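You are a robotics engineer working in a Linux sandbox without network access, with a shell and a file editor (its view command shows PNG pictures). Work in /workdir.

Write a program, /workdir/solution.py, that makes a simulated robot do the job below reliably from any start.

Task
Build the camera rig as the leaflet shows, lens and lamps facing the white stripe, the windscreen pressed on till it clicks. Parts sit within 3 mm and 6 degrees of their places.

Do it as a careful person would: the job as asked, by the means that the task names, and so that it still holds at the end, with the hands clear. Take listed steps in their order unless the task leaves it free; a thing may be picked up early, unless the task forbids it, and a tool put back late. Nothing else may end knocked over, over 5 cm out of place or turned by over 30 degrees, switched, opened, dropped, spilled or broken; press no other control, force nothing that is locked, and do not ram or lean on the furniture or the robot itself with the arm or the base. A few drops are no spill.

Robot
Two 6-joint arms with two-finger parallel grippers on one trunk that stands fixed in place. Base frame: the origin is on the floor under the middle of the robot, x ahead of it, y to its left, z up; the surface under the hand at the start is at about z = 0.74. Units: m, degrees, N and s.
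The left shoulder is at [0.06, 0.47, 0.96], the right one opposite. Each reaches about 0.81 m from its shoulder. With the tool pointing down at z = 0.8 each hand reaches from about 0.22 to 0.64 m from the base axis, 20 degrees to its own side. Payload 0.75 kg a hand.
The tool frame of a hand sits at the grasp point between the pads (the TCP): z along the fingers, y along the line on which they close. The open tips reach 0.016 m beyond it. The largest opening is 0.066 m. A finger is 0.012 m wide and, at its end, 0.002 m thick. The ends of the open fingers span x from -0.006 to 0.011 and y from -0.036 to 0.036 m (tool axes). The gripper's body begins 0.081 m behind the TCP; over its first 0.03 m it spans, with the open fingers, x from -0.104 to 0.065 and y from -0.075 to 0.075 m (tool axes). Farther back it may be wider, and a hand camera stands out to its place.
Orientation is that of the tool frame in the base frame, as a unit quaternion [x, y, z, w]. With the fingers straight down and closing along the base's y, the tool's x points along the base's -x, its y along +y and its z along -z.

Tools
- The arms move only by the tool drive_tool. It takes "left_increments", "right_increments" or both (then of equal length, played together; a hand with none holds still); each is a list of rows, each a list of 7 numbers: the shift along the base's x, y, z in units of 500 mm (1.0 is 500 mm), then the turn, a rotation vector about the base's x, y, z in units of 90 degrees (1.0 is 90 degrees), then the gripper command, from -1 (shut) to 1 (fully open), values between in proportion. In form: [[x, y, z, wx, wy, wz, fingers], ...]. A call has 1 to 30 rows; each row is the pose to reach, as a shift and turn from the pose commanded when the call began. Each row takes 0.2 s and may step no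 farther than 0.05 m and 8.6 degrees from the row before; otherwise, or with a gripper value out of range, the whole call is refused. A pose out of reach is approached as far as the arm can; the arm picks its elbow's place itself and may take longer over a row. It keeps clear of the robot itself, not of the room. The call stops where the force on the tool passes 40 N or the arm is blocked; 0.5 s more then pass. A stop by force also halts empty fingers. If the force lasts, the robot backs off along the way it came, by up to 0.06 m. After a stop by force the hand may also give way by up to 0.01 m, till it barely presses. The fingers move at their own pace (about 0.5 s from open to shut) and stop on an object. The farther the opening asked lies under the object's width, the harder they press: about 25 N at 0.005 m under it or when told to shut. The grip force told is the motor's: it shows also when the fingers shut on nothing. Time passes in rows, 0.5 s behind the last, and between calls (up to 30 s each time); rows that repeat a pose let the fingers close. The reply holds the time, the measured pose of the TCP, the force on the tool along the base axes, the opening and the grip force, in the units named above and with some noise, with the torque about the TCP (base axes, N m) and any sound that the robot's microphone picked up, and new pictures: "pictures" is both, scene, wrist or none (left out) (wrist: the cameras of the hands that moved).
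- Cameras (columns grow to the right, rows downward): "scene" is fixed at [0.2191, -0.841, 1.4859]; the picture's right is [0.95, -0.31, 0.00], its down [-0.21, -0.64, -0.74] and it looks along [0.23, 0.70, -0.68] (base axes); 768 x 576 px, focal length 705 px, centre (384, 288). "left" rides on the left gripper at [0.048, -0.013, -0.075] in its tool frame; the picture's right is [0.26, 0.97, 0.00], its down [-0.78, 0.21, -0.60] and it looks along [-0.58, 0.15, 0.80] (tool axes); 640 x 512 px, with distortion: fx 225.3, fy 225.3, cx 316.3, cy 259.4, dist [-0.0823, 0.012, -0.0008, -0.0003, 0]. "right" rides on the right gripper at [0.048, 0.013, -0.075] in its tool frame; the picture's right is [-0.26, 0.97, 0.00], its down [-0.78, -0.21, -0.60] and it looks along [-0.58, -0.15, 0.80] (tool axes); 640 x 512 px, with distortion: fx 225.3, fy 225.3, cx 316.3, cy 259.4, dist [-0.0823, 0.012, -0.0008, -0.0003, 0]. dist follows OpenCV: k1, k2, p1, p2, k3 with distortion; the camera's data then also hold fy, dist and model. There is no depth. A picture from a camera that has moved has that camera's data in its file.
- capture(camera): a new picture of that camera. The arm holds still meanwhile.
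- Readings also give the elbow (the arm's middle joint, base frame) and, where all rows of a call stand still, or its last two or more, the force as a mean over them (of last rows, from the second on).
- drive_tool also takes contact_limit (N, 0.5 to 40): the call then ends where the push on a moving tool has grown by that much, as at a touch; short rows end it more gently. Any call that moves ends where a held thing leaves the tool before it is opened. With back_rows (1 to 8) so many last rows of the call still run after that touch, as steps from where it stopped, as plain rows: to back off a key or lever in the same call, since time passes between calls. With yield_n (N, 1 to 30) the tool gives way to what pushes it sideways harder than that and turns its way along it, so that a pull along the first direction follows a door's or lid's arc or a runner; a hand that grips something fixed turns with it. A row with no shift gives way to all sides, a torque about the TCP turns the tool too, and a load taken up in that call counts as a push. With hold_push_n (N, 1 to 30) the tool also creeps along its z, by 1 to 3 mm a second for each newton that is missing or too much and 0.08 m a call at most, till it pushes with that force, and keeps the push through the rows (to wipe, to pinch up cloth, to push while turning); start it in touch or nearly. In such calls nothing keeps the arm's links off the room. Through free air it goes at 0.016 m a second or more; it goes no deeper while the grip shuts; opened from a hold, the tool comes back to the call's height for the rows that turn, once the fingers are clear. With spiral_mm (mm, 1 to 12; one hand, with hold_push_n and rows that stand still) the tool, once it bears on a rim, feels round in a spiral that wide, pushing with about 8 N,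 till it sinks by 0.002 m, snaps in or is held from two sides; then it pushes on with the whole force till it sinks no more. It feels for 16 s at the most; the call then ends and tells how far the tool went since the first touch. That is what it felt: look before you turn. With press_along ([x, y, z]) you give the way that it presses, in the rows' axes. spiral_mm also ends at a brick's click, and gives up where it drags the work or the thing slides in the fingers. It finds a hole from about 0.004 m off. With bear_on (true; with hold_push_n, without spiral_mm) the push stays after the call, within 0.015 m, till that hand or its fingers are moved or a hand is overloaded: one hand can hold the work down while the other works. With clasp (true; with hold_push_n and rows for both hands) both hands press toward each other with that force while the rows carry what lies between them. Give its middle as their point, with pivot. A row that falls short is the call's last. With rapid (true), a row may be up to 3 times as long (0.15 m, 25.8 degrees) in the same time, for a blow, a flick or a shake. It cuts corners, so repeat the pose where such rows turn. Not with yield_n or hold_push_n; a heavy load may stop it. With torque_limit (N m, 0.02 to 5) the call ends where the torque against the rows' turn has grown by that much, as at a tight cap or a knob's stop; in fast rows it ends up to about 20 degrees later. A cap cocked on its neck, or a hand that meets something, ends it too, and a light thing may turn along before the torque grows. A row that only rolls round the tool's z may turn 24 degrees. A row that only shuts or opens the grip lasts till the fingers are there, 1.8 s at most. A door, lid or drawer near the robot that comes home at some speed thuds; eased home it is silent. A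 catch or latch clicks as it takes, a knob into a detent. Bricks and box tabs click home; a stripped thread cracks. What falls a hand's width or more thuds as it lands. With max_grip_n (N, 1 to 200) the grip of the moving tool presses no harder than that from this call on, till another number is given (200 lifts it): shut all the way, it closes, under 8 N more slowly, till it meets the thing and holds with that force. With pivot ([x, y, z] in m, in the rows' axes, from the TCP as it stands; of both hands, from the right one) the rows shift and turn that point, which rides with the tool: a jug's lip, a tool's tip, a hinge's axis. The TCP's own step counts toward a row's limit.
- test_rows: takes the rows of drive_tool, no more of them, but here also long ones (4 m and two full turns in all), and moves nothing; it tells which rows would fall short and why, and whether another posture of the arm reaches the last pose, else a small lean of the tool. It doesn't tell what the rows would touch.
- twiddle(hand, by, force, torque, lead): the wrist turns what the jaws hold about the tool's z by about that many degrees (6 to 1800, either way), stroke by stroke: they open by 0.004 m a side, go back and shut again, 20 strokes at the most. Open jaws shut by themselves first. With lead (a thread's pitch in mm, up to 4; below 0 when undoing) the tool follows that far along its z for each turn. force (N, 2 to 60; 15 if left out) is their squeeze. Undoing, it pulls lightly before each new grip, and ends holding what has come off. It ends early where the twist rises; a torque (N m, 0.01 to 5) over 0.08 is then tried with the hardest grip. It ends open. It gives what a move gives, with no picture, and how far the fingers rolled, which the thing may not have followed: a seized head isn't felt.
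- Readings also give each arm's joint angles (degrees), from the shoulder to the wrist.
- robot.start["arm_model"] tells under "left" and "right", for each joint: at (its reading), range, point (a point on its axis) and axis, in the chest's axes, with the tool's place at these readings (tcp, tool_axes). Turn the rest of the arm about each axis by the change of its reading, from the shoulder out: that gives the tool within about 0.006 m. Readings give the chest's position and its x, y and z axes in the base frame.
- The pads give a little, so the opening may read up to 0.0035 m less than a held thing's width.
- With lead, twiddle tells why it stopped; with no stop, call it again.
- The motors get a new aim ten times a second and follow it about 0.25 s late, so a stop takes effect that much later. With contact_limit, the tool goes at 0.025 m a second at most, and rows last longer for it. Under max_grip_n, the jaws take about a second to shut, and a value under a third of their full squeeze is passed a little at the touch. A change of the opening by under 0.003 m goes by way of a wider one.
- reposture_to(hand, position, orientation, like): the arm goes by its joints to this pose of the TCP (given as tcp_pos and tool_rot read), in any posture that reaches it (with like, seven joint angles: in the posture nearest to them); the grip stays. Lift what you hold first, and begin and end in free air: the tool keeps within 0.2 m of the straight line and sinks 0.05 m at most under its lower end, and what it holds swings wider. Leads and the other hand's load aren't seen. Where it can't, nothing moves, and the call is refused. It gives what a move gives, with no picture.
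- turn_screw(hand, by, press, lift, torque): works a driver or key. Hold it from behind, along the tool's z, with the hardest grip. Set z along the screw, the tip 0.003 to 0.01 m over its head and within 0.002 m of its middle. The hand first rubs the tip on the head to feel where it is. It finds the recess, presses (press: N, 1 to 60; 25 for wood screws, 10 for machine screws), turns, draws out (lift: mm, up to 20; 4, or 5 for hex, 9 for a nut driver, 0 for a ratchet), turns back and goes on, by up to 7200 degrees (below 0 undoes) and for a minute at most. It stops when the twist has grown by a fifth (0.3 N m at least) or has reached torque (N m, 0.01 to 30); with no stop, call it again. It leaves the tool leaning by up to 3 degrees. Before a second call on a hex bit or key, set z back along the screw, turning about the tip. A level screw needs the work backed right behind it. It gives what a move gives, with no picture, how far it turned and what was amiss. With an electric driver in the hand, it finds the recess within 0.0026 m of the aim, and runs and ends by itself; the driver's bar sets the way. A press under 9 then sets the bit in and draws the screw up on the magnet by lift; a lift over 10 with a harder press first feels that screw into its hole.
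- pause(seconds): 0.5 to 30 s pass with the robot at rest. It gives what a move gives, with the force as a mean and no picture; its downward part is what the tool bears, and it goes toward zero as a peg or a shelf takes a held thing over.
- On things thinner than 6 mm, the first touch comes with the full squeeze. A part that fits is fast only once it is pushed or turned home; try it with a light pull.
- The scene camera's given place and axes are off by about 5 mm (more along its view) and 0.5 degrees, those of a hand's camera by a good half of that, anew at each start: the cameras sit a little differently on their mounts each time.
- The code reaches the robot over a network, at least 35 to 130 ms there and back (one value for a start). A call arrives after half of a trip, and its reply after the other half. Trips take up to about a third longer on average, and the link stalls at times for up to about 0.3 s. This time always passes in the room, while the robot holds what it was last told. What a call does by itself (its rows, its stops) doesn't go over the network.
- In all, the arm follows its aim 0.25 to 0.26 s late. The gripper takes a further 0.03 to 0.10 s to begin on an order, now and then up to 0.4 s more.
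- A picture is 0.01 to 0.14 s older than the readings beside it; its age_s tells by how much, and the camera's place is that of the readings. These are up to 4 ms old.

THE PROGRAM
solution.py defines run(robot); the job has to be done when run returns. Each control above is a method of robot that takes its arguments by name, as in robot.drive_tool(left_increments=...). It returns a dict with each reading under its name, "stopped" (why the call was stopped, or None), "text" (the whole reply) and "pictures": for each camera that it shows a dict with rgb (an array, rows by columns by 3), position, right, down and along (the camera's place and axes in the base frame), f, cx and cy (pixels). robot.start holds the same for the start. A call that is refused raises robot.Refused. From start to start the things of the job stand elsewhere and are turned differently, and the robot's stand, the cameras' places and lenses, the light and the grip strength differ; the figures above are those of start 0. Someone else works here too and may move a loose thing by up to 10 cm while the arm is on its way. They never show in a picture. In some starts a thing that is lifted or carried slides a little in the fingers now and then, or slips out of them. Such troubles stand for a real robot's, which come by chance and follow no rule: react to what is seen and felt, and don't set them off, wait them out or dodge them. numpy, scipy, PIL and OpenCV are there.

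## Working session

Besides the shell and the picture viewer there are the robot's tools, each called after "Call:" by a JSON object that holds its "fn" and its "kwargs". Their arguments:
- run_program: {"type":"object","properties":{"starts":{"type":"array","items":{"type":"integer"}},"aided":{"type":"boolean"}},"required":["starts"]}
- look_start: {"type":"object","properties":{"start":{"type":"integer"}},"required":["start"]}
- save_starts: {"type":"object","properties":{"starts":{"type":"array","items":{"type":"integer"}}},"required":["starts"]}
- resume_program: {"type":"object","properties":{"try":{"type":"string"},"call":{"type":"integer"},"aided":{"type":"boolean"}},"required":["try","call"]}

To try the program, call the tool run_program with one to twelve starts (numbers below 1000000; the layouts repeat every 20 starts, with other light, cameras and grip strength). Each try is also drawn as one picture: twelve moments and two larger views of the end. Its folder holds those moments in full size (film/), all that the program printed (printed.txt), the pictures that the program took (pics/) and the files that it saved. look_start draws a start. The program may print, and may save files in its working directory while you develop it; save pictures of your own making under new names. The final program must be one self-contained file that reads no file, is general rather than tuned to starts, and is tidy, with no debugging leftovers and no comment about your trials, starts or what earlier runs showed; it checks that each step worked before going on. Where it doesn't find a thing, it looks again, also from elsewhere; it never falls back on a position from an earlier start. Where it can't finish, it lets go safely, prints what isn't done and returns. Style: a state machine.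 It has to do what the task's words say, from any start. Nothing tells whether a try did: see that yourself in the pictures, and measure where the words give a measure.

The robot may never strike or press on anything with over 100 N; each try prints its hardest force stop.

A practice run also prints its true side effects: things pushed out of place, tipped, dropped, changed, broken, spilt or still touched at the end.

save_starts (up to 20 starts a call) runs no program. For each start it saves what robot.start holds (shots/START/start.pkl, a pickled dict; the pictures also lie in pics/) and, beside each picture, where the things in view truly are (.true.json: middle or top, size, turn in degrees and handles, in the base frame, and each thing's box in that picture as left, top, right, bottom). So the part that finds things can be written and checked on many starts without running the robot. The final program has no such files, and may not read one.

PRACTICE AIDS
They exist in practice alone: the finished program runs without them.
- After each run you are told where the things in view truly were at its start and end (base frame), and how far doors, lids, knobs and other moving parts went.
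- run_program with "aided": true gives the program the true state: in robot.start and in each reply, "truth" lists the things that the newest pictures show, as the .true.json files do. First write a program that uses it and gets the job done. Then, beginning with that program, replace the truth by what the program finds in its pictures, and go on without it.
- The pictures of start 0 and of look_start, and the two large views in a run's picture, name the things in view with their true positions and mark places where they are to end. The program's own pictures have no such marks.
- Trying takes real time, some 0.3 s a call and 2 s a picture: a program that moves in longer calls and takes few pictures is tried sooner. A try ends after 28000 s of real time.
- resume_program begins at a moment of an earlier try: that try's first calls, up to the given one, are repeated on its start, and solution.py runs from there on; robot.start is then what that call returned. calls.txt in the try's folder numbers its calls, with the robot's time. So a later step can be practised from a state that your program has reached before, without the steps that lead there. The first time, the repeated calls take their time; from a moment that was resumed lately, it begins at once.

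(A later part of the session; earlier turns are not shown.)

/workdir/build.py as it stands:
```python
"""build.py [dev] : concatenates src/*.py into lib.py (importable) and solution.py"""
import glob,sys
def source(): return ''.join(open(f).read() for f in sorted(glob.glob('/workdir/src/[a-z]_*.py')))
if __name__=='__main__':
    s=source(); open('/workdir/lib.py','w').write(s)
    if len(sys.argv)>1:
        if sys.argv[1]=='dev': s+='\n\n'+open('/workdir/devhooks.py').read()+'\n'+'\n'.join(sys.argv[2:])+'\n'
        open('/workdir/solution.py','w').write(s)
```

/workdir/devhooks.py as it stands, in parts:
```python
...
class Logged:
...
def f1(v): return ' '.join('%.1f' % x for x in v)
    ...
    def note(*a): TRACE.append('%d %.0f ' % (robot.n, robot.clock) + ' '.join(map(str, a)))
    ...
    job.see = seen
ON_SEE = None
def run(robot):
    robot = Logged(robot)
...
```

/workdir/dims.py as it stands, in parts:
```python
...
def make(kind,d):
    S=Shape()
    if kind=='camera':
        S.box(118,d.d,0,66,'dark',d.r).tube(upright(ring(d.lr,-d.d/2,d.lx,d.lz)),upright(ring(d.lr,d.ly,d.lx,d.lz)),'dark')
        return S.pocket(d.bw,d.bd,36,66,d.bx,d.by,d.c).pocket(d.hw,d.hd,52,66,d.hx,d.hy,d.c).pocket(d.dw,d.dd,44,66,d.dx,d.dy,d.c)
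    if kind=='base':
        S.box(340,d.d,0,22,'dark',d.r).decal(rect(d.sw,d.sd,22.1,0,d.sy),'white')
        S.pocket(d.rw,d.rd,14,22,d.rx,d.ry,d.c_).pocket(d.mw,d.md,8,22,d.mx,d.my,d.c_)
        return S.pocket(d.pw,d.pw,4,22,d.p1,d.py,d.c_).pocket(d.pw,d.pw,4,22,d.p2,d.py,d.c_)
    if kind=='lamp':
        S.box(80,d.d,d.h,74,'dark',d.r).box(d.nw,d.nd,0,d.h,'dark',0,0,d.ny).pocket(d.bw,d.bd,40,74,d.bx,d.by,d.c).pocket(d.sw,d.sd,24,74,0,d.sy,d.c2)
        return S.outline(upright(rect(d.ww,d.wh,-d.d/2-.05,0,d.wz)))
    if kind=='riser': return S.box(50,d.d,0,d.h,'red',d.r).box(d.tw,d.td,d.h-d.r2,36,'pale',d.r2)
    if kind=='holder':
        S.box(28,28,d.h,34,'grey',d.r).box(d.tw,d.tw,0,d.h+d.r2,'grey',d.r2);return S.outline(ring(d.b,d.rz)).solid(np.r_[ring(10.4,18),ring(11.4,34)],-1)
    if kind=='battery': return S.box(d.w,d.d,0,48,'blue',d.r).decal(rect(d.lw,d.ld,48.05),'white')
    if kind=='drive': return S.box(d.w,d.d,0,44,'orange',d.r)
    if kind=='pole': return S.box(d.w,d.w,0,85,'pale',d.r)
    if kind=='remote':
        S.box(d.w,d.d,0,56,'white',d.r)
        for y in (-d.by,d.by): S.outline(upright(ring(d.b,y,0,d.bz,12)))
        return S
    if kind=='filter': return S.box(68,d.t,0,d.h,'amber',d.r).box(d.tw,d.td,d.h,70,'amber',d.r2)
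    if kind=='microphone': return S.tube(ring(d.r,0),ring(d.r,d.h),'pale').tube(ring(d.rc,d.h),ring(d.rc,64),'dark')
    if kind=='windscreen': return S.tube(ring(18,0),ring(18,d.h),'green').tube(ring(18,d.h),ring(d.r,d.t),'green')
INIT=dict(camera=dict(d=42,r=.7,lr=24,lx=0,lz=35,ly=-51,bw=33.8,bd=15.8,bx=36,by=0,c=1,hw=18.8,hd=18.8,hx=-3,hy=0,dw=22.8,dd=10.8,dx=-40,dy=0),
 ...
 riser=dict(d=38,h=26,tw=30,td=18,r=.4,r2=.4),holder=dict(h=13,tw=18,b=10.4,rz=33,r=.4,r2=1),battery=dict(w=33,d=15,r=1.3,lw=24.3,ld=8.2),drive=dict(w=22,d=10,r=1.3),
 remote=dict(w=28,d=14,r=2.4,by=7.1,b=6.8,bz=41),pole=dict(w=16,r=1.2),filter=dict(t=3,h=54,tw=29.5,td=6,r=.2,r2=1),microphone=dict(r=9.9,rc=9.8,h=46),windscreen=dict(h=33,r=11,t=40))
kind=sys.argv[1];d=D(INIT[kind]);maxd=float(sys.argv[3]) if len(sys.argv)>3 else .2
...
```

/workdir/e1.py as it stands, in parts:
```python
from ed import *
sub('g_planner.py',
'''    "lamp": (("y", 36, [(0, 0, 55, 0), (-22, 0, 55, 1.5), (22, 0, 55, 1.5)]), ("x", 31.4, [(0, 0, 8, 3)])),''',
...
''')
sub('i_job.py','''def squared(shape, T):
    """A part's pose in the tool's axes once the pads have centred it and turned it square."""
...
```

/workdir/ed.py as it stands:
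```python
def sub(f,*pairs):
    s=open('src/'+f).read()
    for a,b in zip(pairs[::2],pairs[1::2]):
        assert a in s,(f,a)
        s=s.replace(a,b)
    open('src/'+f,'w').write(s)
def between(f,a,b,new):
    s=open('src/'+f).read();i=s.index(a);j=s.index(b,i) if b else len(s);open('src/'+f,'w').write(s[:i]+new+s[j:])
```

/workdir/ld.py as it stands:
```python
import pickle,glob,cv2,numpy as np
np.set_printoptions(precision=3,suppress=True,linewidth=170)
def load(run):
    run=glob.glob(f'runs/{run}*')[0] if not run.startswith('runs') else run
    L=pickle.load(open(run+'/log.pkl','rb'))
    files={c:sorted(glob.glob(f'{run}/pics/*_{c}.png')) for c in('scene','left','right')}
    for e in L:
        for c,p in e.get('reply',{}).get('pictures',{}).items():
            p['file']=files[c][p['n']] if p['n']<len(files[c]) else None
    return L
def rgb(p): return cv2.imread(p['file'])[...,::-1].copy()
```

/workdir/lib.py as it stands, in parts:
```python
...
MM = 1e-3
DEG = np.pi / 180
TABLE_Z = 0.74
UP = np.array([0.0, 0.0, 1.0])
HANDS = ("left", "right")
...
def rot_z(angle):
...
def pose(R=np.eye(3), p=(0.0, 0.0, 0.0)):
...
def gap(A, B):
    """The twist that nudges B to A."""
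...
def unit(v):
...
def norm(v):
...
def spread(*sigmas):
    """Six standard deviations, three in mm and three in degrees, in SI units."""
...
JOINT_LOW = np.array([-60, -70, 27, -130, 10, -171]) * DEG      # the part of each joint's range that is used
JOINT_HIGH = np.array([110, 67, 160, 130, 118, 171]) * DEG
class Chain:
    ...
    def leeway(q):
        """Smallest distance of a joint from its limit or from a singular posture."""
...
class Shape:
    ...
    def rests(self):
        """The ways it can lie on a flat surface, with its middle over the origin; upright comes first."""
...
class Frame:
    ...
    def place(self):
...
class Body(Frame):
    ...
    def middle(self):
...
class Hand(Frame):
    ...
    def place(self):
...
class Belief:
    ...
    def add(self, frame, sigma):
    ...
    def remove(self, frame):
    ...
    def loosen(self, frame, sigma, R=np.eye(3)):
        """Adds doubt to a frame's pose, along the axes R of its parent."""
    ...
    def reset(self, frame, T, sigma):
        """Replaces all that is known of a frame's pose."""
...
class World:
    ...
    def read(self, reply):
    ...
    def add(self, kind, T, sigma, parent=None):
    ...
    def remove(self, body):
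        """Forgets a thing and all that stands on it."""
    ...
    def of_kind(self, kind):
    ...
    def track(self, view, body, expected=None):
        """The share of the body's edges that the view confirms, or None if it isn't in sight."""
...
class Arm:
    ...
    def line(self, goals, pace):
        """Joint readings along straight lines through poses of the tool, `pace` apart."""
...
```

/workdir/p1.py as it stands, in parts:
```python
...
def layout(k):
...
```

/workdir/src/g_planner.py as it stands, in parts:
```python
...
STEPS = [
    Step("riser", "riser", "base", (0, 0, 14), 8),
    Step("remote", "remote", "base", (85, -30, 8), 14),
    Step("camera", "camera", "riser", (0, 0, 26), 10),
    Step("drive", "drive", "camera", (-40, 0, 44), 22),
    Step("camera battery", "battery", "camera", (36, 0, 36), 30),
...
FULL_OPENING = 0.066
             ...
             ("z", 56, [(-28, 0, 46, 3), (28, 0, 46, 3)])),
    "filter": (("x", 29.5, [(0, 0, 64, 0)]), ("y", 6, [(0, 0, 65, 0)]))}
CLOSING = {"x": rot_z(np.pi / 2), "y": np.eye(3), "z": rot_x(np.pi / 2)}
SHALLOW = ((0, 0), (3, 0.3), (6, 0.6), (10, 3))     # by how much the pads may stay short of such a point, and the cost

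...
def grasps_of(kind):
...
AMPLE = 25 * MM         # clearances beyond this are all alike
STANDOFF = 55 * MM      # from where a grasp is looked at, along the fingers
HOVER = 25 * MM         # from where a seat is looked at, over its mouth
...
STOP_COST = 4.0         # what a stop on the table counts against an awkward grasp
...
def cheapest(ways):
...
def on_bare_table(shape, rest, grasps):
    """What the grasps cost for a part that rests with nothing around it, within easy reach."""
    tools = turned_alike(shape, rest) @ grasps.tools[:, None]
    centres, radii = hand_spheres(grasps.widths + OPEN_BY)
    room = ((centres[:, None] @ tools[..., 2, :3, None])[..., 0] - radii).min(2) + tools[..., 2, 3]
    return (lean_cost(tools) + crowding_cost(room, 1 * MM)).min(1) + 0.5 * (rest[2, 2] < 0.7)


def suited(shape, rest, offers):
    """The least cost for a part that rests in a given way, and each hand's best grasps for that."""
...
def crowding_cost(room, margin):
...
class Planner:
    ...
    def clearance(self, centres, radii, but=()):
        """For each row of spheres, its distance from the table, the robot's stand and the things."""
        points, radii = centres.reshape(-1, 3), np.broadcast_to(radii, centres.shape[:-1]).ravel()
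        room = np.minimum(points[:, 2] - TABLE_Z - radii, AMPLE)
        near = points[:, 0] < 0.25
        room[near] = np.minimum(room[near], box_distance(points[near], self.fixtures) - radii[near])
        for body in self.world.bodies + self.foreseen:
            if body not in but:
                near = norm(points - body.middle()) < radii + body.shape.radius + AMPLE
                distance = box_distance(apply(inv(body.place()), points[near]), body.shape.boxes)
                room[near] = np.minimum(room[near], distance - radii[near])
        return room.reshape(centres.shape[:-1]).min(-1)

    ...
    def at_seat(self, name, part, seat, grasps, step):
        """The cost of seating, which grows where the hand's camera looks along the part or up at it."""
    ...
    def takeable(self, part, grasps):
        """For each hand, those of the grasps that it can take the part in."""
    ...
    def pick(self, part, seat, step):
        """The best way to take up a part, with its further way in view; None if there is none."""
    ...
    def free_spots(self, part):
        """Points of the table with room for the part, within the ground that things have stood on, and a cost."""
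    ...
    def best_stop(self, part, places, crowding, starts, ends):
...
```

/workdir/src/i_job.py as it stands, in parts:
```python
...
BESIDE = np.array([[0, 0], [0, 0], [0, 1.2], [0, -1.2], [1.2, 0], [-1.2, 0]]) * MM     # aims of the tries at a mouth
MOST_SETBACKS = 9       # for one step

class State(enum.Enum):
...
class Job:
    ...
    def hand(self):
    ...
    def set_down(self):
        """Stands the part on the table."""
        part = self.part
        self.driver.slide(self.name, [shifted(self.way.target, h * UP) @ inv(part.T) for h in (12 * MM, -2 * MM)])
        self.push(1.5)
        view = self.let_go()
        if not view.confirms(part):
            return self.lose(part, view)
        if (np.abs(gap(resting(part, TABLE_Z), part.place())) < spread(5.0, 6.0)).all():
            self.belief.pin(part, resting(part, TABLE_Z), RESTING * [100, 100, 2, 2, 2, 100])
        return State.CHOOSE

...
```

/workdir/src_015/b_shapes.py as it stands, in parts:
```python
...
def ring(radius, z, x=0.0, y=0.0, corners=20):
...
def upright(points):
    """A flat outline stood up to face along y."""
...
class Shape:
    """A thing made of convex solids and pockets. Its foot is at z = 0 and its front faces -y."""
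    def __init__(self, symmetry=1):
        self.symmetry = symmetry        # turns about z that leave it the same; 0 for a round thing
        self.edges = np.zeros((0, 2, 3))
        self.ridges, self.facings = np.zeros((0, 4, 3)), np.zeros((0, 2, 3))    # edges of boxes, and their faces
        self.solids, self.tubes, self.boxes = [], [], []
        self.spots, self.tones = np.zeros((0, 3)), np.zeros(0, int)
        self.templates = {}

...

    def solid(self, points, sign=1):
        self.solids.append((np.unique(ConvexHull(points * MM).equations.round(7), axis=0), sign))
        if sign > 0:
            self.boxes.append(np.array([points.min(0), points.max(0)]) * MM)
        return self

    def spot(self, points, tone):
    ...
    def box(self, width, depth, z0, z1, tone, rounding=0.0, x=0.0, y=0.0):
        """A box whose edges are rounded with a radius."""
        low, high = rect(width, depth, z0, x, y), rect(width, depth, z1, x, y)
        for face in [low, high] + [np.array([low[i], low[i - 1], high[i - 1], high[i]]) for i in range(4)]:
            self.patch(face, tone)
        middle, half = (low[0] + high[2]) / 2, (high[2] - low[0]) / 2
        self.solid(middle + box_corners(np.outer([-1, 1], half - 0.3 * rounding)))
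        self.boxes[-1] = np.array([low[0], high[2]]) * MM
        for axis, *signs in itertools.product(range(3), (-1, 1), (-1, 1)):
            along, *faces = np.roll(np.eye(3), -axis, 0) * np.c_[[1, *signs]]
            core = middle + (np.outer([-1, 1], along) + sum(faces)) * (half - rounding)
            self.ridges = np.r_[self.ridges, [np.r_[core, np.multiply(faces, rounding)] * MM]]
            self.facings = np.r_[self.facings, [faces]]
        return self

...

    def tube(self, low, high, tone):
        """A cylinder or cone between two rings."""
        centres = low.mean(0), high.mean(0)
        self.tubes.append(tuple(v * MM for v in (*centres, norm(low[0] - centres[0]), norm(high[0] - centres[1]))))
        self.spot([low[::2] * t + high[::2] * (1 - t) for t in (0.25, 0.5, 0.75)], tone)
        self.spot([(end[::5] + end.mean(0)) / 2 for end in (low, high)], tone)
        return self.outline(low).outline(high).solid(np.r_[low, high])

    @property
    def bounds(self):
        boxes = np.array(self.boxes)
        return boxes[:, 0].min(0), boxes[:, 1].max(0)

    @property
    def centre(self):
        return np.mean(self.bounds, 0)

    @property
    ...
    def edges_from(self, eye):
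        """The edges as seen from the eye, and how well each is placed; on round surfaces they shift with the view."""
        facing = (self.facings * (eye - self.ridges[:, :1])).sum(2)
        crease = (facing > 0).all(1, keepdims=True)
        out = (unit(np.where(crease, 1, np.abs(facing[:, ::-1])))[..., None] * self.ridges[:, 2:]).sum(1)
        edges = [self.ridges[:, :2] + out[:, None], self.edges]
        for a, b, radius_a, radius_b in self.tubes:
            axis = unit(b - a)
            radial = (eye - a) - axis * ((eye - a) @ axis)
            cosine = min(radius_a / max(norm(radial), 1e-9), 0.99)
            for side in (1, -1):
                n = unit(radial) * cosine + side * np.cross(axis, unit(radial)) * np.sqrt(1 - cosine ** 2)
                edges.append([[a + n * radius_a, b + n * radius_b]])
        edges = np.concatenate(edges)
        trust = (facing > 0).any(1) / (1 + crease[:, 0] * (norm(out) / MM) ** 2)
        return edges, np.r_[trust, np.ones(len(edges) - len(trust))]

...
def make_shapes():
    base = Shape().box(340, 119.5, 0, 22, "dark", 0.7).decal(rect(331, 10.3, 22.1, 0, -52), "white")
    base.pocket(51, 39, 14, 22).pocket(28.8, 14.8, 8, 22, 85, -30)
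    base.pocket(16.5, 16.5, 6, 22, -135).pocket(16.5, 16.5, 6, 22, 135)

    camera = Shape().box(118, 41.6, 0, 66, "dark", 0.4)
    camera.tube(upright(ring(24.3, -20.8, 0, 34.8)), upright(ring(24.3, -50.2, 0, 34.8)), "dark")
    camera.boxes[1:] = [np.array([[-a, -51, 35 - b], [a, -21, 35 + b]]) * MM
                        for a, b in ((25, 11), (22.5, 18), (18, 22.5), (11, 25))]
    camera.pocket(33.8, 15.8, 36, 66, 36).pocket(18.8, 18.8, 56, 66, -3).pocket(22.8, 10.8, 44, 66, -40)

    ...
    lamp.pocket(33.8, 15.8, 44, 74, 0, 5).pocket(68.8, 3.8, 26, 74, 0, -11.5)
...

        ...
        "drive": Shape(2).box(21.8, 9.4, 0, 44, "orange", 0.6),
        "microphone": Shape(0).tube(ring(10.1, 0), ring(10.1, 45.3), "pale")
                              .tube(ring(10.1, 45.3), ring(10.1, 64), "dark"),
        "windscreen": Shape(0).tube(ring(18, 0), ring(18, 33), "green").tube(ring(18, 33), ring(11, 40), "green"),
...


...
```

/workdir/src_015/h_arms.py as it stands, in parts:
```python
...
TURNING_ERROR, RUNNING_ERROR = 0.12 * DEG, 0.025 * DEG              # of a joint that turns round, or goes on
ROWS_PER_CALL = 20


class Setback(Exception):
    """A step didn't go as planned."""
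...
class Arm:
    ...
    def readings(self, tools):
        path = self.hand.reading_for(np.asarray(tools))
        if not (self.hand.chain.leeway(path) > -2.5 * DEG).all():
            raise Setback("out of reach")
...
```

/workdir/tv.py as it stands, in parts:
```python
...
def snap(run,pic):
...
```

View /workdir/v/a.png

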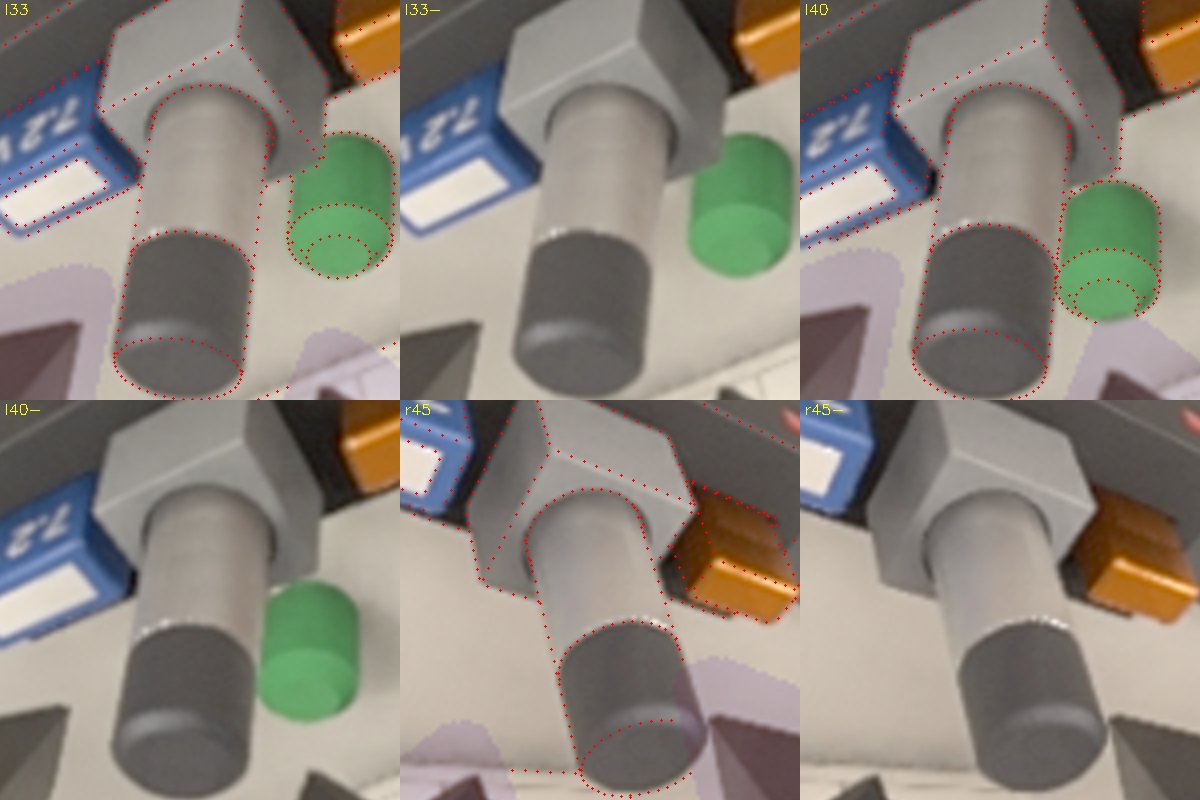

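```bash
cd /workdir && export OMP_NUM_THREADS=1 OPENBLAS_NUM_THREADS=1 && cat > e2.py <<'EOF'
from ed import *
sub('b_shapes.py','''            core = middle + (np.outer([-1, 1], along) + sum(faces)) * (half - rounding)
            self.ridges = np.r_[self.ridges, [np.r_[core, np.multiply(faces, rounding)] * MM]]
            self.facings = np.r_[self.facings, [faces]]
''','''            self.ridge(middle + (np.outer([-1, 1], along) + sum(faces)) * (half - rounding), faces, rounding)
''','''    def solid(self, points, sign=1):''','''    def ridge(self, core, faces, rounding):
        """An edge between two faces, rounded about a core line."""
        self.ridges = np.r_[self.ridges, [np.r_[core, np.multiply(faces, rounding)] * MM]]
        self.facings = np.r_[self.facings, [faces]]

    def solid(self, points, sign=1):''','# edges of boxes, and their faces','# edges between two faces')
between('b_shapes.py','    def tube(self','    @property\n    def bounds','''    def tube(self, low, high, tone, roundings=(0, 0)):
        """A cylinder or cone between two rings, whose ends may be rounded."""
        ends, hull = [], []
        for rim, other, rounding in zip((low, high), (high, low), roundings):
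            outward, radial = unit(rim.mean(0) - other.mean(0)), unit(rim - rim.mean(0))
            core = rim - rounding * (outward + radial)
            for i in range(len(rim)):
                self.ridge(core[[i - 1, i]], [unit(radial[i - 1] + radial[i]), outward], rounding)
            ends.append(((rim.mean(0) - rounding * outward) * MM, norm(rim[0] - rim.mean(0)) * MM))
            hull += [core + rounding * outward, core + rounding * radial]
            self.spot((rim[::5] + rim.mean(0)) / 2, tone)
        self.tubes.append(ends)
        return self.spot([low[::2] * t + high[::2] * (1 - t) for t in (0.25, 0.5, 0.75)], tone).solid(np.r_[*hull])

''')
sub('b_shapes.py','for a, b, radius_a, radius_b in self.tubes','for (a, radius_a), (b, radius_b) in self.tubes','np.r_[*hull]','np.vstack(hull)')
EOF
python e2.py && python build.py && python - <<'EOF'
s=open('dims.py').read()
s=s.replace("S.tube(ring(d.r,0),ring(d.r,d.h),'pale').tube(ring(d.rc,d.h),ring(d.rc,64),'dark')","S.tube(ring(d.r,0),ring(d.r,d.h),'pale',(d.a,0)).tube(ring(d.rc,d.h),ring(d.rc,64),'dark',(0,d.b))").replace("rc=9.8,h=46)","rc=9.8,h=46,a=1.5,b=2.5)")
s=s.replace("S.tube(ring(18,0),ring(18,d.h),'green').tube(ring(18,d.h),ring(d.r,d.t),'green')","S.tube(ring(18,0),ring(18,d.h),'green',(d.a,0)).tube(ring(18,d.h),ring(d.r,d.t),'green')").replace("h=33,r=11,t=40)","h=33,r=11,t=40,a=.5)")
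s=s.replace("upright(ring(d.lr,d.ly,d.lx,d.lz)),'dark')","upright(ring(d.lr,d.ly,d.lx,d.lz)),'dark',(0,d.lo))").replace("ly=-51,","ly=-51,lo=1,")
open('dims.py','w').write(s)
EOF
(python dims.py microphone all .25; python dims.py windscreen all .25) & python dims.py camera all .25; wait
```

```text
microphone 57 views rms 0.21 r=10.20(0.02) rc=10.19(0.02) h=44.52(0.07) a=-0.30(0.26) b=4.26(0.12)
windscreen 59 views rms 0.19 h=33.07(0.09) r=11.04(0.01) t=40.14(0.09) a=0.22(0.16)Traceback (most recent call last):
  File "/workdir/dims.py", line 2, in <module>
    from tv import *
  File "/workdir/tv.py", line 40, in <module>
    U=np.repeat([1e3,1/DEG],3)
      ^^
NameError: name 'np' is not defined
```

```bash
cd /workdir && export OMP_NUM_THREADS=1 OPENBLAS_NUM_THREADS=1 && sed -i 's/r=9.9,rc=9.8,h=46,a=1.5,b=2.5/r=10.2,rc=10.2,h=44.5,a=0.3,b=4.2,t=64/; s/ring(d.rc,64),.dark.,(0,d.b))/ring(d.rc,d.t),"dark",(0,d.b))/' dims.py && python dims.py microphone all .25;  python dims.py microphone 015_start58 .2; python dims.py camera all .2
```

```text
microphone 57 views rms 0.22 r=10.16(0.02) rc=10.15(0.02) h=45.70(0.17) a=1.60(0.31) b=4.33(0.12) t=65.15(0.15)
microphone 32 views rms 0.20 r=10.21(0.02) rc=10.21(0.02) h=45.59(0.20) a=1.45(0.39) b=4.21(0.15) t=65.12(0.19)
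camera 112 views rms 0.26 d=41.62(0.03) r=0.35(0.06) lr=24.51(0.01) lx=0.18(0.02) lz=35.12(0.03) ly=-50.91(0.03) lo=2.63(0.09) bw=33.74(0.03) bd=15.70(0.02) bx=36.05(0.02) by=0.17(0.02) c=1.00(0.01) hw=18.67(0.03) hd=18.68(0.02) hx=-3.07(0.03) hy=0.15(0.02) dw=22.61(0.04) dd=10.65(0.03) dx=-40.15(0.03) dy=0.10(0.02)
```

```bash
cd /workdir && export OMP_NUM_THREADS=1 OPENBLAS_NUM_THREADS=1 && cat > e3.py <<'EOF'
from ed import *
sub('b_shapes.py','''Shape(0).tube(ring(10.1, 0), ring(10.1, 45.3), "pale")
                              .tube(ring(10.1, 45.3), ring(10.1, 64), "dark"),''','''Shape(0).tube(ring(10.2, 0), ring(10.2, 44.6), "pale")
                              .tube(ring(10.2, 44.6), ring(10.2, 64), "dark", (0, 4.2)),''',
'''upright(ring(24.3, -20.8, 0, 34.8)), upright(ring(24.3, -50.2, 0, 34.8)), "dark")''','''upright(ring(24.5, -20.8, 0, 35)), upright(ring(24.5, -50.9, 0, 35)), "dark", (0, 2.6))''')
EOF
python e3.py; python build.py; cat > u5.py <<'EOF'
from tv import *
for run,ns in (('015_start58','l33 l40 r45 r52'),('015_start44','l12 r53'),('015_start42','l21')):
  for n in ns.split():
    try: d=snap(run,n)
    except Exception as e: continue
    W,v,p,st=d['world'],d['view'],d['part'],d['step'];b=p.parent
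    W.belief.reset(p,st.seat,spread(1,1,1.9,2,2,2))
    for x in (b,): W.belief.loosen(x,spread(.5,.7))
    W.track(v,b);s=W.track(v,p);print(run,n,'%.2f'%s,(gap(p.T,st.seat)*U).round(1))
EOF
python u5.py
```

```text
015_start58 l33 0.91 [ 1.   0.6 -1.1 -1.3  1.9  0.1]
015_start58 l40 0.89 [ 0.8  1.2 -1.6 -3.   1.2  0.1]
015_start58 r45 0.92 [-0.6  0.6 -1.2 -2.5 -1.4 -0.2]
015_start58 r52 0.93 [-0.5  0.6 -1.  -2.9 -1.2 -0. ]
015_start44 l12 0.92 [ 0.8  0.7 -1.  -2.2  0.9 -0.3]
015_start44 r53 0.89 [-0.4  0.5 -0.4 -1.9 -0.4  0.4]
```

```bash
cd /workdir && export OMP_NUM_THREADS=1 OPENBLAS_NUM_THREADS=1 && python tr.py 015_start58 | cut -c1-250 | head -14; python tr.py 015_start58 60 100 | cut -c1-150 | grep -av travel
```

```text
6 16 riser riser left cost 2.6 seats lean 20>20 w 38 : l6=81 l7=76 c l8=77 l9=76 l10=74 c l11=74 c p PRESS17 p p l12=76 r6=-
24 74 remote remote right cost 0.2 seats lean 0>0 w 28 : r7=72 r8=65 c r9=85 r10=89 r11=88 c r12=88 c c c c p PRESS37 p r13=85
42 103 camera camera right cost 1.9 seats lean 10>10 w 42 : r14=77 r15=79 c r16=85 r17=80 r18=80 c r19=79 c PRESS51 p r20=70
55 129 drive drive right cost 2.6 seats lean 30>30 w 10 : r21=81 r22=81 c r23=82 r24=95 p p r25=90 r26=- r27=-
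69 165 drive drive left cost 1.3 seats lean 20>20 w 22 : l13=92 l14=95 c l15=90 l16=88 l17=85 c l18=84 c c c PRESS81 p l19=82 r28=-
88 205 camera battery battery right cost 1.5 seats lean 20>20 w 15 : r29=44 SEARC89 r30=-
90 213 camera battery battery right cost 7.2 stop lean 2>0 w 15 : r31=93 !![91 the part lies the other way round]
91 224 camera battery battery left cost 3.1 seats lean 40>40 w 15 : l20=92 l21=82 c l22=91 l23=88 l24=90 c l25=88 c c c p PRESS105 p l26=86
110 260 holder holder right cost 1.5 seats lean 30>30 w 28 : r32=90 r33=89 c c r34=91 r35=86 r36=86 c r37=88 c c c p PRESS127 p r38=93
130 295 microphone microphone left cost 0.8 seats lean 30>30 w 20 : l27=68 l28=61 c l29=79 l30=77 l31=80 c l32=78 c p PRESS141 p l33=78 !![146 the part isn't in its place]
146 325 microphone microphone left cost 0.5 seats lean 25>30 w 20 : l34=76 l35=69 c l36=73 l37=71 l38=74 c l39=75 c PRESS155 p l40=76 !![159 the part isn't in its place]
159 347 microphone microphone right cost 0.6 seats lean 26>30 w 20 : r39=78 r40=66 c r41=76 r42=76 r43=78 c r44=79 c c c p PRESS172 p r45=81 !![178 the part isn't in its place]
178 379 microphone microphone right cost 0.5 seats lean 25>30 w 20 : r46=77 r47=72 c r48=81 r49=72 r50=79 c r51=79 c c c p PRESS190 p r52=70
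60 142 grip 2 tool -0.4 0.2 0.3 0.1 0 0 | F 1.0 0 3.2 w 8.8
61 144 see r23 inhand -0.1 -0.7 -1.3 2.7 0 4.2 | dri82
61 144 grasp -> CARRY
62 151 see r24 inhand 0.1 0 -0.5 0.6 -0.3 0.8 | bat21 cam82 dri95
62 151 carry -> SET_DOWN
63 153 slide 6 inhand 0 0 0 0.3 0 0.3 | F -0.6 -0.4 4.0 w 8.8
64 154 push 1 inhand 0 0 0 0.3 0 0.3 | F 0.1 -0.8 4.0 w 8.8
65 155 push 1 inhand 0 0 0 0.3 0 0.3 | F 0.9 1.4 -1.0 w 8.8
66 156 grip 2 tool 0.5 0.3 -0.1 -0.4 0.2 -0.8 | F -0.3 -1.4 0 w 17.9
67 158 see r25 tool -2.7 -1.7 -53.3 0 1.3 2.3 | cam83 bat32 dri90
67 158 set_down -> CHOOSE
68 161 see r26 | cam82 bat39
69 165 see r27 | cam80
69 165 == drive drive left cost 1.3 seats lean 20>20 w 22
71 174 see l13 tool -1.4 2.9 -54.2 0.8 0 1.8 | cam69 bat23 dri92
72 176 see l14 tool 0.6 0 -13.4 0.4 0.5 1.1 | dri95 cam91
73 178 creep 2 tool 0.1 -0.4 0 0.4 -0.4 0 | F -1.7 3.7 1.8 w 35.4
73 178 approach -> GRASP
74 179 grip 2 tool -1.1 0 -0.4 0.3 -0.5 0 | F -2.6 3.9 0.8 w 21.3
75 181 see l15 inhand 0 -0.1 0.1 -0.8 0.1 -0.4 | bat21 cam67 dri90
75 181 grasp -> CARRY
76 185 see l16 miss 1.8 1.4 51.8 1.1 0.1 -0.3 | cam65 bat23 dri88
76 185 carry -> INSERT
77 187 see l17 miss -0.1 -1.8 31.7 0.7 0.2 0.3 | cam69 dri85
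78 189 creep 2 miss -0.4 -0.8 26.6 0.1 0.1 -0.2 | F 0.1 0.2 1.0 w 21.3
78 189 see l18 miss -0.4 -1.3 27.3 0.8 0.2 -0.2 | cam68 dri84
79 190 creep 1 miss 1.1 0.4 25.6 0.4 -0.6 0 | F 2.0 -2.2 1.4 w 21.3
80 191 creep 1 miss 0.2 -0.1 23.9 0.2 -0.5 0.1 | F 0.6 -1.1 0.6 w 21.3
81 192 creep 2 miss -0.9 -1.3 13.8 -0.3 0 0 | F -1.8 2.6 -0.4 w 21.3
81 192 insert -> PRESS_HOME
82 193 slide 3 miss -0.5 -0.3 2.8 -0.1 0 -0.3 | F 0.8 -0.5 2.4 w 21.3
83 194 slide 1 miss -0.4 0 0.9 -0.1 0 -0.2 | F 0.2 -1.4 3.4 w 21.3
83 194 press_home -> CHECK
84 194 push 2 miss -0.3 0.1 0.8 0 0 -0.3 | F 1.1 -0.4 -0.1 w 21.3
85 196 grip 2 seat 0 0 0.4 0 0 0 | F 2.1 -0.5 -0.1 w 30.0
86 198 see l19 seat 0 -0.2 0.7 1.9 0.2 -0.2 | cam68 bat29 dri82
86 198 check -> CHOOSE
88 205 see r28 | 
88 205 == camera battery battery right cost 1.5 seats lean 20>20 w 15
89 209 see r29 tool -2.3 1.3 -55.5 0 -0.5 0.3 | cam86 bat44
89 209 approach -> SEARCH
90 213 see r30 | 
90 213 search -> CHOOSE
90 213 == camera battery battery right cost 7.2 stop lean 2>0 w 15
91 224 see r31 tool -1.2 -0.3 -57.0 -1.4 1.5 0.2 | bat93
91 224 SETBACK approach the part lies the other way round
91 224 recover -> CHOOSE
91 224 == camera battery battery left cost 3.1 seats lean 40>40 w 15
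93 234 see l20 tool 0.3 3.4 -53.4 1.0 0 0.7 | bat92
94 237 see l21 tool 0.5 0.6 -11.1 -0.3 -0.3 0 | bat82
95 238 creep 2 tool 0.2 -0.6 -0.3 -0.2 -0.3 0.1 | F -3.3 1.5 2.2 w 29.2
95 238 approach -> GRASP
96 240 grip 2 tool 0.3 -0.1 -0.3 -0.4 -0.2 0.1 | F -2.0 -0.2 1.5 w 13.8
97 242 see l22 inhand 0.1 -0.3 -0.5 0.2 0.7 -0.1 | bat91
97 242 grasp -> CARRY
98 246 see l23 miss -2.0 1.2 56.7 -0.2 1.0 0.3 | cam72 bat88
98 246 carry -> INSERT
99 248 see l24 miss -0.3 0.4 40.2 -0.3 -0.2 0.4 | cam73 bat90
100 249 creep 1 miss -0.8 -1.8 32.0 -0.6 0.2 -0.3 | F -3.6 3.7 -0.5 w 13.8
100 249 see l25 miss -0.9 -1.7 32.4 -0.6 0.1 -0.3 | cam78 bat88
```

```bash
cd /workdir && export OMP_NUM_THREADS=1 OPENBLAS_NUM_THREADS=1 && python tr.py 015_start44 | cut -c1-250 | head -8; python - <<'EOF'
from ld import load
L=load('015_start44')
import re
t=open('runs/015_start44/trace.txt').read().split('\n')
n=[int(l.split()[0]) for l in t if 'out of reach' in l];print(n)
for i in range(n[0]-6,n[0]+2):
    r=L[i]['reply'];print(i,r['left_joint angles'],r['right_joint angles'])
print(L[0]['reply']['arm_model']['left']['range'])
EOF
```

```text
6 16 riser riser right cost 1.7 seats lean 20>20 w 50 : r6=88 r7=82 c r8=85 r9=79 r10=86 c r11=83 c c c PRESS18 p r12=85
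22 66 remote remote right cost 0.1 seats lean 0>0 w 28 : r13=79 r14=72 c c r15=71 r16=89 r17=88 c r18=88 c c c c p PRESS37 p r19=85
41 96 camera camera right cost 1.4 seats lean 0>0 w 42 : r20=78 r21=85 c r22=89 r23=82 r24=81 c r25=82 c c p PRESS53 p r26=73
58 125 drive drive right cost 1.3 seats lean 10>10 w 10 : r27=87 r28=85 c r29=91 r30=83 r31=87 c r32=86 c p PRESS68 p !![71 out of reach]
71 149 camera battery battery right cost 0.9 seats lean 0>1 w 15 : r33=91 r34=90 c r35=87 r36=89 r37=88 c r38=84 c PRESS80 p r39=91
85 174 holder holder right cost 1.3 seats lean 20>20 w 28 : r40=88 r41=87 c r42=92 r43=93 r44=91 c r45=90 c c c c PRESS97 p p r46=94
102 200 microphone microphone left cost 0.8 seats lean 30>30 w 20 : l6=71 l7=64 c c l8=78 l9=78 l10=80 c l11=80 c c c PRESS116 p l12=75 !![121 the part isn't in its place]
[71]
65 [-8.3, -29.4, 0.0, 120.0, 1.6, 79.3, -8.0] [48.1, 54.5, 0.0, 32.9, 7.2, 85.3, -36.8]
66 [-8.3, -29.4, 0.0, 120.0, 1.6, 79.3, -8.0] [48.2, 55.0, 0.0, 33.5, 6.7, 84.4, -37.0]
67 [-8.3, -29.4, 0.0, 120.0, 1.6, 79.3, -8.0] [48.2, 55.5, 0.0, 33.5, 6.6, 84.0, -37.0]
68 [-8.3, -29.4, 0.0, 120.0, 1.6, 79.3, -8.0] [48.4, 56.1, 0.0, 32.9, 6.2, 84.6, -37.0]
69 [-8.3, -29.4, 0.0, 120.0, 1.6, 79.3, -8.0] [48.5, 56.3, 0.0, 35.1, 6.1, 81.5, -37.0]
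70 [-8.3, -29.4, 0.0, 120.0, 1.6, 79.3, -8.0] [48.5, 56.4, 0.0, 34.4, 5.9, 82.2, -36.9]
71 [-8.3, -29.4, 0.0, 120.0, 1.6, 79.3, -8.0] [48.5, 56.5, 0.0, 34.3, 5.9, 82.2, -36.9]
72 [-8.3, -29.4, 0.0, 120.0, 1.6, 79.3, -8.0] [65.4, 38.0, 0.0, 75.0, 2.5, 65.0, -8.2]
[[-175.0, 175.0], [-104.0, 70.0], [0.0, 0.0], [2.0, 178.0], [-175.0, 175.0], [-105.0, 126.0], [-175.0, 175.0]]
```

```bash
cd /workdir && export OMP_NUM_THREADS=1 OPENBLAS_NUM_THREADS=1 && cat > e4.py <<'EOF'
from ed import *
sub('h_arms.py','''        if not (self.hand.chain.leeway(path) > -2.5 * DEG).all():''','''        if not ((path > JOINT_LOW - OVERRUN) & (path < JOINT_HIGH + OVERRUN)).all():''',
'ROWS_PER_CALL = 20\n','OVERRUN = np.array([10, 2.5, 10, 10, 4, 3]) * DEG                   # how far a move may leave the planned ranges\nROWS_PER_CALL = 20\n')
sub('i_job.py','MOST_SETBACKS = 9 ','MOST_SETBACKS = 15',
'''        """Stands the part on the table."""
        part = self.part
''','''        """Leaves the part on the table."""
        part = self.part
        self.setbacks[self.step] += 1
''')
sub('g_planner.py','points[:, 2] - TABLE_Z - radii, AMPLE','points[:, 2] - TABLE_Z + TABLE_GRACE - radii, AMPLE',
'crowding_cost(room, 1 * MM)','crowding_cost(room + TABLE_GRACE, 2 * MM)',
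'STANDOFF = 55','TABLE_GRACE = 1.5 * MM  # how much closer the fingers may come to the table than to things\nSTANDOFF = 55',
'''(("x", 29.5, [(0, 0, 64, 0)]),''','''(("x", 29.5, [(0, 0, 64, 0), (0, 1.2, 63, 1), (0, -1.2, 63, 1)]),''',
'(6, 0.6), (10, 3))     # by how much the pads may stay short of such a point, and the cost','(6, 0.6), (8, 1.8), (10, 3))   # how far the pads may stay short of such a point, and the cost')
s=open('devhooks.py').read()
s=s.replace("ON_SEE = None\n",'''    if DROP: dropper(job, robot, note)
def dropper(job, robot, note):
    import sys
    rng = np.random.default_rng(int(abs(robot.start['left_tcp_pos'][0]) * 1e4 + abs(robot.start['pictures']['scene']['position'][0]) * 1e6))
    todo = {s.name for s in STEPS if (rng.random() < DROP if isinstance(DROP, float) else s.name in DROP or s.kind in DROP)}
    play = job.driver.play
    def played(commands, look=False, **kw):
        callers = [sys._getframe(i).f_code.co_name for i in range(1, 6)]
        if job.holding and job.step.name in todo and 'carry' in callers and list(commands) == [job.name]:
            todo.discard(job.step.name); arm = job.driver.arms[job.name]; path = commands[job.name]
            k = int(rng.integers(1, min(len(path), 24) + 1)); path = path[np.arange(k + 6).clip(0, min(k, len(path) - 1))]
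            rows = arm.rows(path)
            for r in rows[k - 1:k + 2]: r[6] = min(2 * (job.held_width + .008) / FULL_OPENING - 1, 1)
            reply = robot.drive_tool(pictures='none', **{job.name + '_increments': rows}); job.world.read(reply)
            arm.lead, arm.play = np.zeros((2, 6)); note('DROP', job.part.kind, f1(job.part.middle() * 1e3), reply.get('heard'))
            raise Setback('DROP')
        return play(commands, look, **kw)
    job.driver.play = played
    finish = job.finish
    def finished():
        if job.step is None or job.holding: return finish()
        gone = {job.step.name}
        for s in list(STEPS):
            if s.name in gone or s.host in gone: gone.add(s.name); STEPS.remove(s)
        note('SETBACK', 'x', 'GIVEN UP', *gone); print('GIVEN UP', job.step.name)
        return State.CHOOSE
    job.finish = finished
ON_SEE = None; DROP = None
''')
open('devhooks.py','w').write(s)
EOF
python e4.py; python build.py; (python p2.py 7 | cut -c1-150 & python p2.py 1 | cut -c1-150 ; wait)
```

```text
1 riser 17s L10-10/15>L30-60/10>R30-30/3 R40-40/13>R40-50/5 R40-50/11>R40-50/5
1 remote 12s R10-10/11>L40-50/4 R0-0/17>L40-50/6 R50-40/20>L30-60/7
1 camera 8s NONE L30-60/4 L40-50/13>R30-30/3 R0-0/10>R50-40/4 L30-60/12>L30-60/4
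1 drive 10s R20-70/7 L0-0/8>R30-60/3 L50-40/13>R30-60/3
1 battery 8s L0-0/14>L30-60/5 L30-60/3 L30-60/10>L30-60/3
1 holder 6s L20-70/4 L0-0/17>L40-50/9>L30-60/3
1 microphone 8s R30-60/3 L60-30/9>L40-50/2
1 windscreen 6s L20-70/2 R40-50/8>R30-60/2
1 pole 3s R40-50/3 L50-40/13>R30-60/4
1 lamp 17s R30-60/11>R40-50/2 L20-70/7>R10-10/0 L20-70/12>R30-60/2 L50-40/6>R10-10/0 L20-70/10>R30-60/2
1 filter 8s L0-0/16>R30-60/7 NONE NONE
7 riser 13s R40-50/7 R50-40/5 L30-60/11>L50-40/4
7 remote 27s R20-70/10>R10-10/0 L0-0/22>L0-0/22>L0-0/22>L0-0/22> R40-50/16>R40-50/6
7 camera 17s NONE L40-50/9>L10-10/2 R50-50/18>L50-40/6 R40-50/10>L0-0/2 R20-70/14>R50-40/3
7 drive 17s R40-50/10>L10-10/1 R10-10/8>L30-60/3 R50-46/17>R30-60/3
7 battery 8s R40-40/16>R40-50/4 L30-60/4 L40-50/16>L30-60/5
7 holder 3s R30-60/3 L30-60/10>L30-60/3
7 microphone 6s R20-70/4 R50-40/9>R40-50/2
7 windscreen 6s L30-60/2 R50-40/8>R30-60/2
7 pole 11s R0-0/12>L20-70/4 R50-40/16>R40-50/7>L10-10/0
7 lamp 16s R40-50/16>R30-60/6>L10-10/0 R20-70/7>L10-10/0 R40-50/11>L40-50/2 L40-50/3 L20-20/18>L50-40/7>L50-40/2
7 filter 9s NONE NONE NONE
```

```bash
cd /workdir && export OMP_NUM_THREADS=1 OPENBLAS_NUM_THREADS=1 && cat > e5.py <<'EOF'
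from ed import *
between('g_planner.py','        options = [(rest, *suited','    def best_stop','''        options = [(rest, *suited(shape, rest, starts), *suited(shape, rest, ends)) for rest in rests]
        yaws, best = np.arange(0, 360 / (shape.symmetry or 1), 20) * DEG, None
        for rest, there, arriving, onward, leaving in sorted(options, key=lambda option: option[1] + option[3]):
            if there + onward + STOP_COST + 3 < (best.cost if best else np.inf):
                places = (pose(rot_z(yaws), spots[:, None]) @ rest).reshape(-1, 4, 4)
                some = self.world.rng.permutation(len(places))[:4000 // (shape.symmetry or 12)]
                way = self.best_stop(part, places[some], crowding[some // len(yaws)], arriving, leaving)
                best = cheapest([best, way])
        return best

''')
EOF
python e5.py; python build.py; cat > p4.py <<'EOF'
"""p4.py kind rest n layouts: planner on one rest many times"""
from p1 import *
kind,ri,N=sys.argv[1],int(sys.argv[2]),int(sys.argv[3])
for k in map(int,sys.argv[4:]):
    W=layout(k);P=Planner(W);L=Planner(W,margin=-.5*MM);placed={'base':W.of_kind('base')[0]};rng=np.random.default_rng(k)
    for st in STEPS:
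        if st.host not in placed: continue
        parts=[b for b in W.of_kind(st.kind) if b not in placed.values()]
        if not parts: continue
        p=parts[0];seat=placed[st.host].place()@st.seat;out=[];t=time.process_time()
        for i in range(N if st.kind==kind else 0):
            spots,c=P.free_spots(p);spots=spots[c<1];p.T=pose(rot_z(rng.uniform(0,6.3)),spots[rng.integers(len(spots))])@p.shape.rests()[ri];txt=''
            for n in range(4):
                w=P.pick(p,seat,st) or L.pick(p,seat,st)
                if not w: txt+='NONE(%d)'%sum(len(g.costs) for g in L.takeable(p,grasps_of(kind)).values());break
                txt+='%s%.0f-%.0f/%.0f'%(w.hand[0].upper(),*(np.arccos(-(T@w.tool)[2,2])/DEG for T in(p.T,w.target)),w.cost)
                if w.seats: break
                p.T=w.target;txt+='>'
            out.append(txt)
        if out:
            g=grasps_of(kind);sl={n:sorted(set((np.arccos(-g.tools[np.isfinite(L.at_seat(n,p,seat,g,st).min(1))&(g.widths>.02),2,2])/DEG).round().astype(int).tolist())) for n in HANDS}
            print(k,st.name,'%.0fs'%(time.process_time()-t),*out,{n[0]:(v[0],v[-1]) for n,v in sl.items() if v},flush=True)
        p.T=seat;placed[st.name]=p
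EOF
(python p4.py filter 1 2 7 5 13 2 6 & (sleep 1; python p4.py remote 2 3 7; python p4.py filter 1 2 1 8 10); wait)
```

```text
7 left filter 2s L10-10/16>L30-60/6 L30-60/7 {'l': (0, 70)}
7 remote 3s R40-50/6 L50-40/9 R20-70/10 {'l': (20, 30), 'r': (0, 30)}
7 right filter 3s L20-70/8 L0-0/15>R30-60/6 {'l': (70, 70), 'r': (0, 70)}
5 left filter 2s R10-10/16>R30-60/7 L20-70/10 {'l': (60, 70), 'r': (0, 70)}
5 right filter 3s R20-20/18>L30-60/8 L20-70/9 {'l': (0, 70)}
1 left filter 5s L10-10/17>R30-60/7 L0-0/16>R30-60/7 {'r': (10, 70)}
1 right filter 1s L30-60/7 L30-60/7 {'l': (20, 70)}
13 left filter 2s R30-60/8 L0-0/16>R30-60/7 {'r': (10, 70)}
8 left filter 3s L0-0/16>L20-70/8 NONE(0) {'l': (0, 70)}
13 right filter 3s R20-20/17>L30-60/7 L20-70/9 {'l': (0, 70)}
8 right filter 2s L20-70/7 L10-10/17>L20-70/7 {'l': (20, 70), 'r': (30, 70)}
10 left filter 1s L30-60/7 L20-70/7 {'l': (0, 70)}
2 left filter 4s R0-0/15>L30-60/6 R0-0/15>L30-60/6 {'l': (20, 70)}
2 right filter 1s R30-60/6 R20-70/8 {'r': (0, 70)}
10 right filter 4s L20-20/18>L30-60/6 L10-10/15>R30-60/6 {'l': (50, 70), 'r': (30, 70)}
6 left filter 3s L30-60/7 R0-0/15>L30-60/6 {'l': (0, 70)}
6 right filter 5s L0-0/15>R30-60/6 L10-10/18>R30-60/6 {'r': (10, 70)}
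```

```bash
cd /workdir && export OMP_NUM_THREADS=1 OPENBLAS_NUM_THREADS=1 && python build.py dev "MAX_CLOCK=2000" "DROP=0.5" && cat smoke.py && timeout 500 python smoke.py 015_start44 30 2>&1 | tail -12 | cut -c1-200
```

```text
"""smoke.py RUN lastcall : replays a run's replies into the current solution.py, only to catch exceptions"""
import sys,os,glob
from rp import *
m=module('/workdir/solution.py');R=Replay(glob.glob(f'runs/{sys.argv[1]}*')[0],int(sys.argv[2]))
for e in R.L:
    for p in e.get('reply',{}).get('pictures',{}).values(): p['file']='/workdir/'+p['file'] if p['file'] else None
os.makedirs('/tmp/smoke',exist_ok=True);os.chdir('/tmp/smoke')
try: m.run(R)
except End: pass
print(''.join(open('trace.txt').readlines()[-3:]))
  File "/workdir/solution.py", line 2534, in seen
    v = see(reply, *a, **kw)
  File "/workdir/solution.py", line 2034, in see
    view = self.world.view(self.name, reply["pictures"][self.name], calibrate)
                                      ~~~~~~~~~~~~~~~~~^^^^^^^^^^^
KeyError: 'right'

clock 60 calls 16 real 34 cpu 34 {'riser': 1}
15 58   played 4 miss 0.5 -1.5 13.2 -1.4 0.5 -0.0 | F -1.4 0.2 0.0 w 49.6
15 58 recover -> CARRY
16 60   played 3 miss -1.3 -1.8 12.6 -1.5 1.0 0.0 | F -1.1 -1.1 0.2 w 49.6
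```

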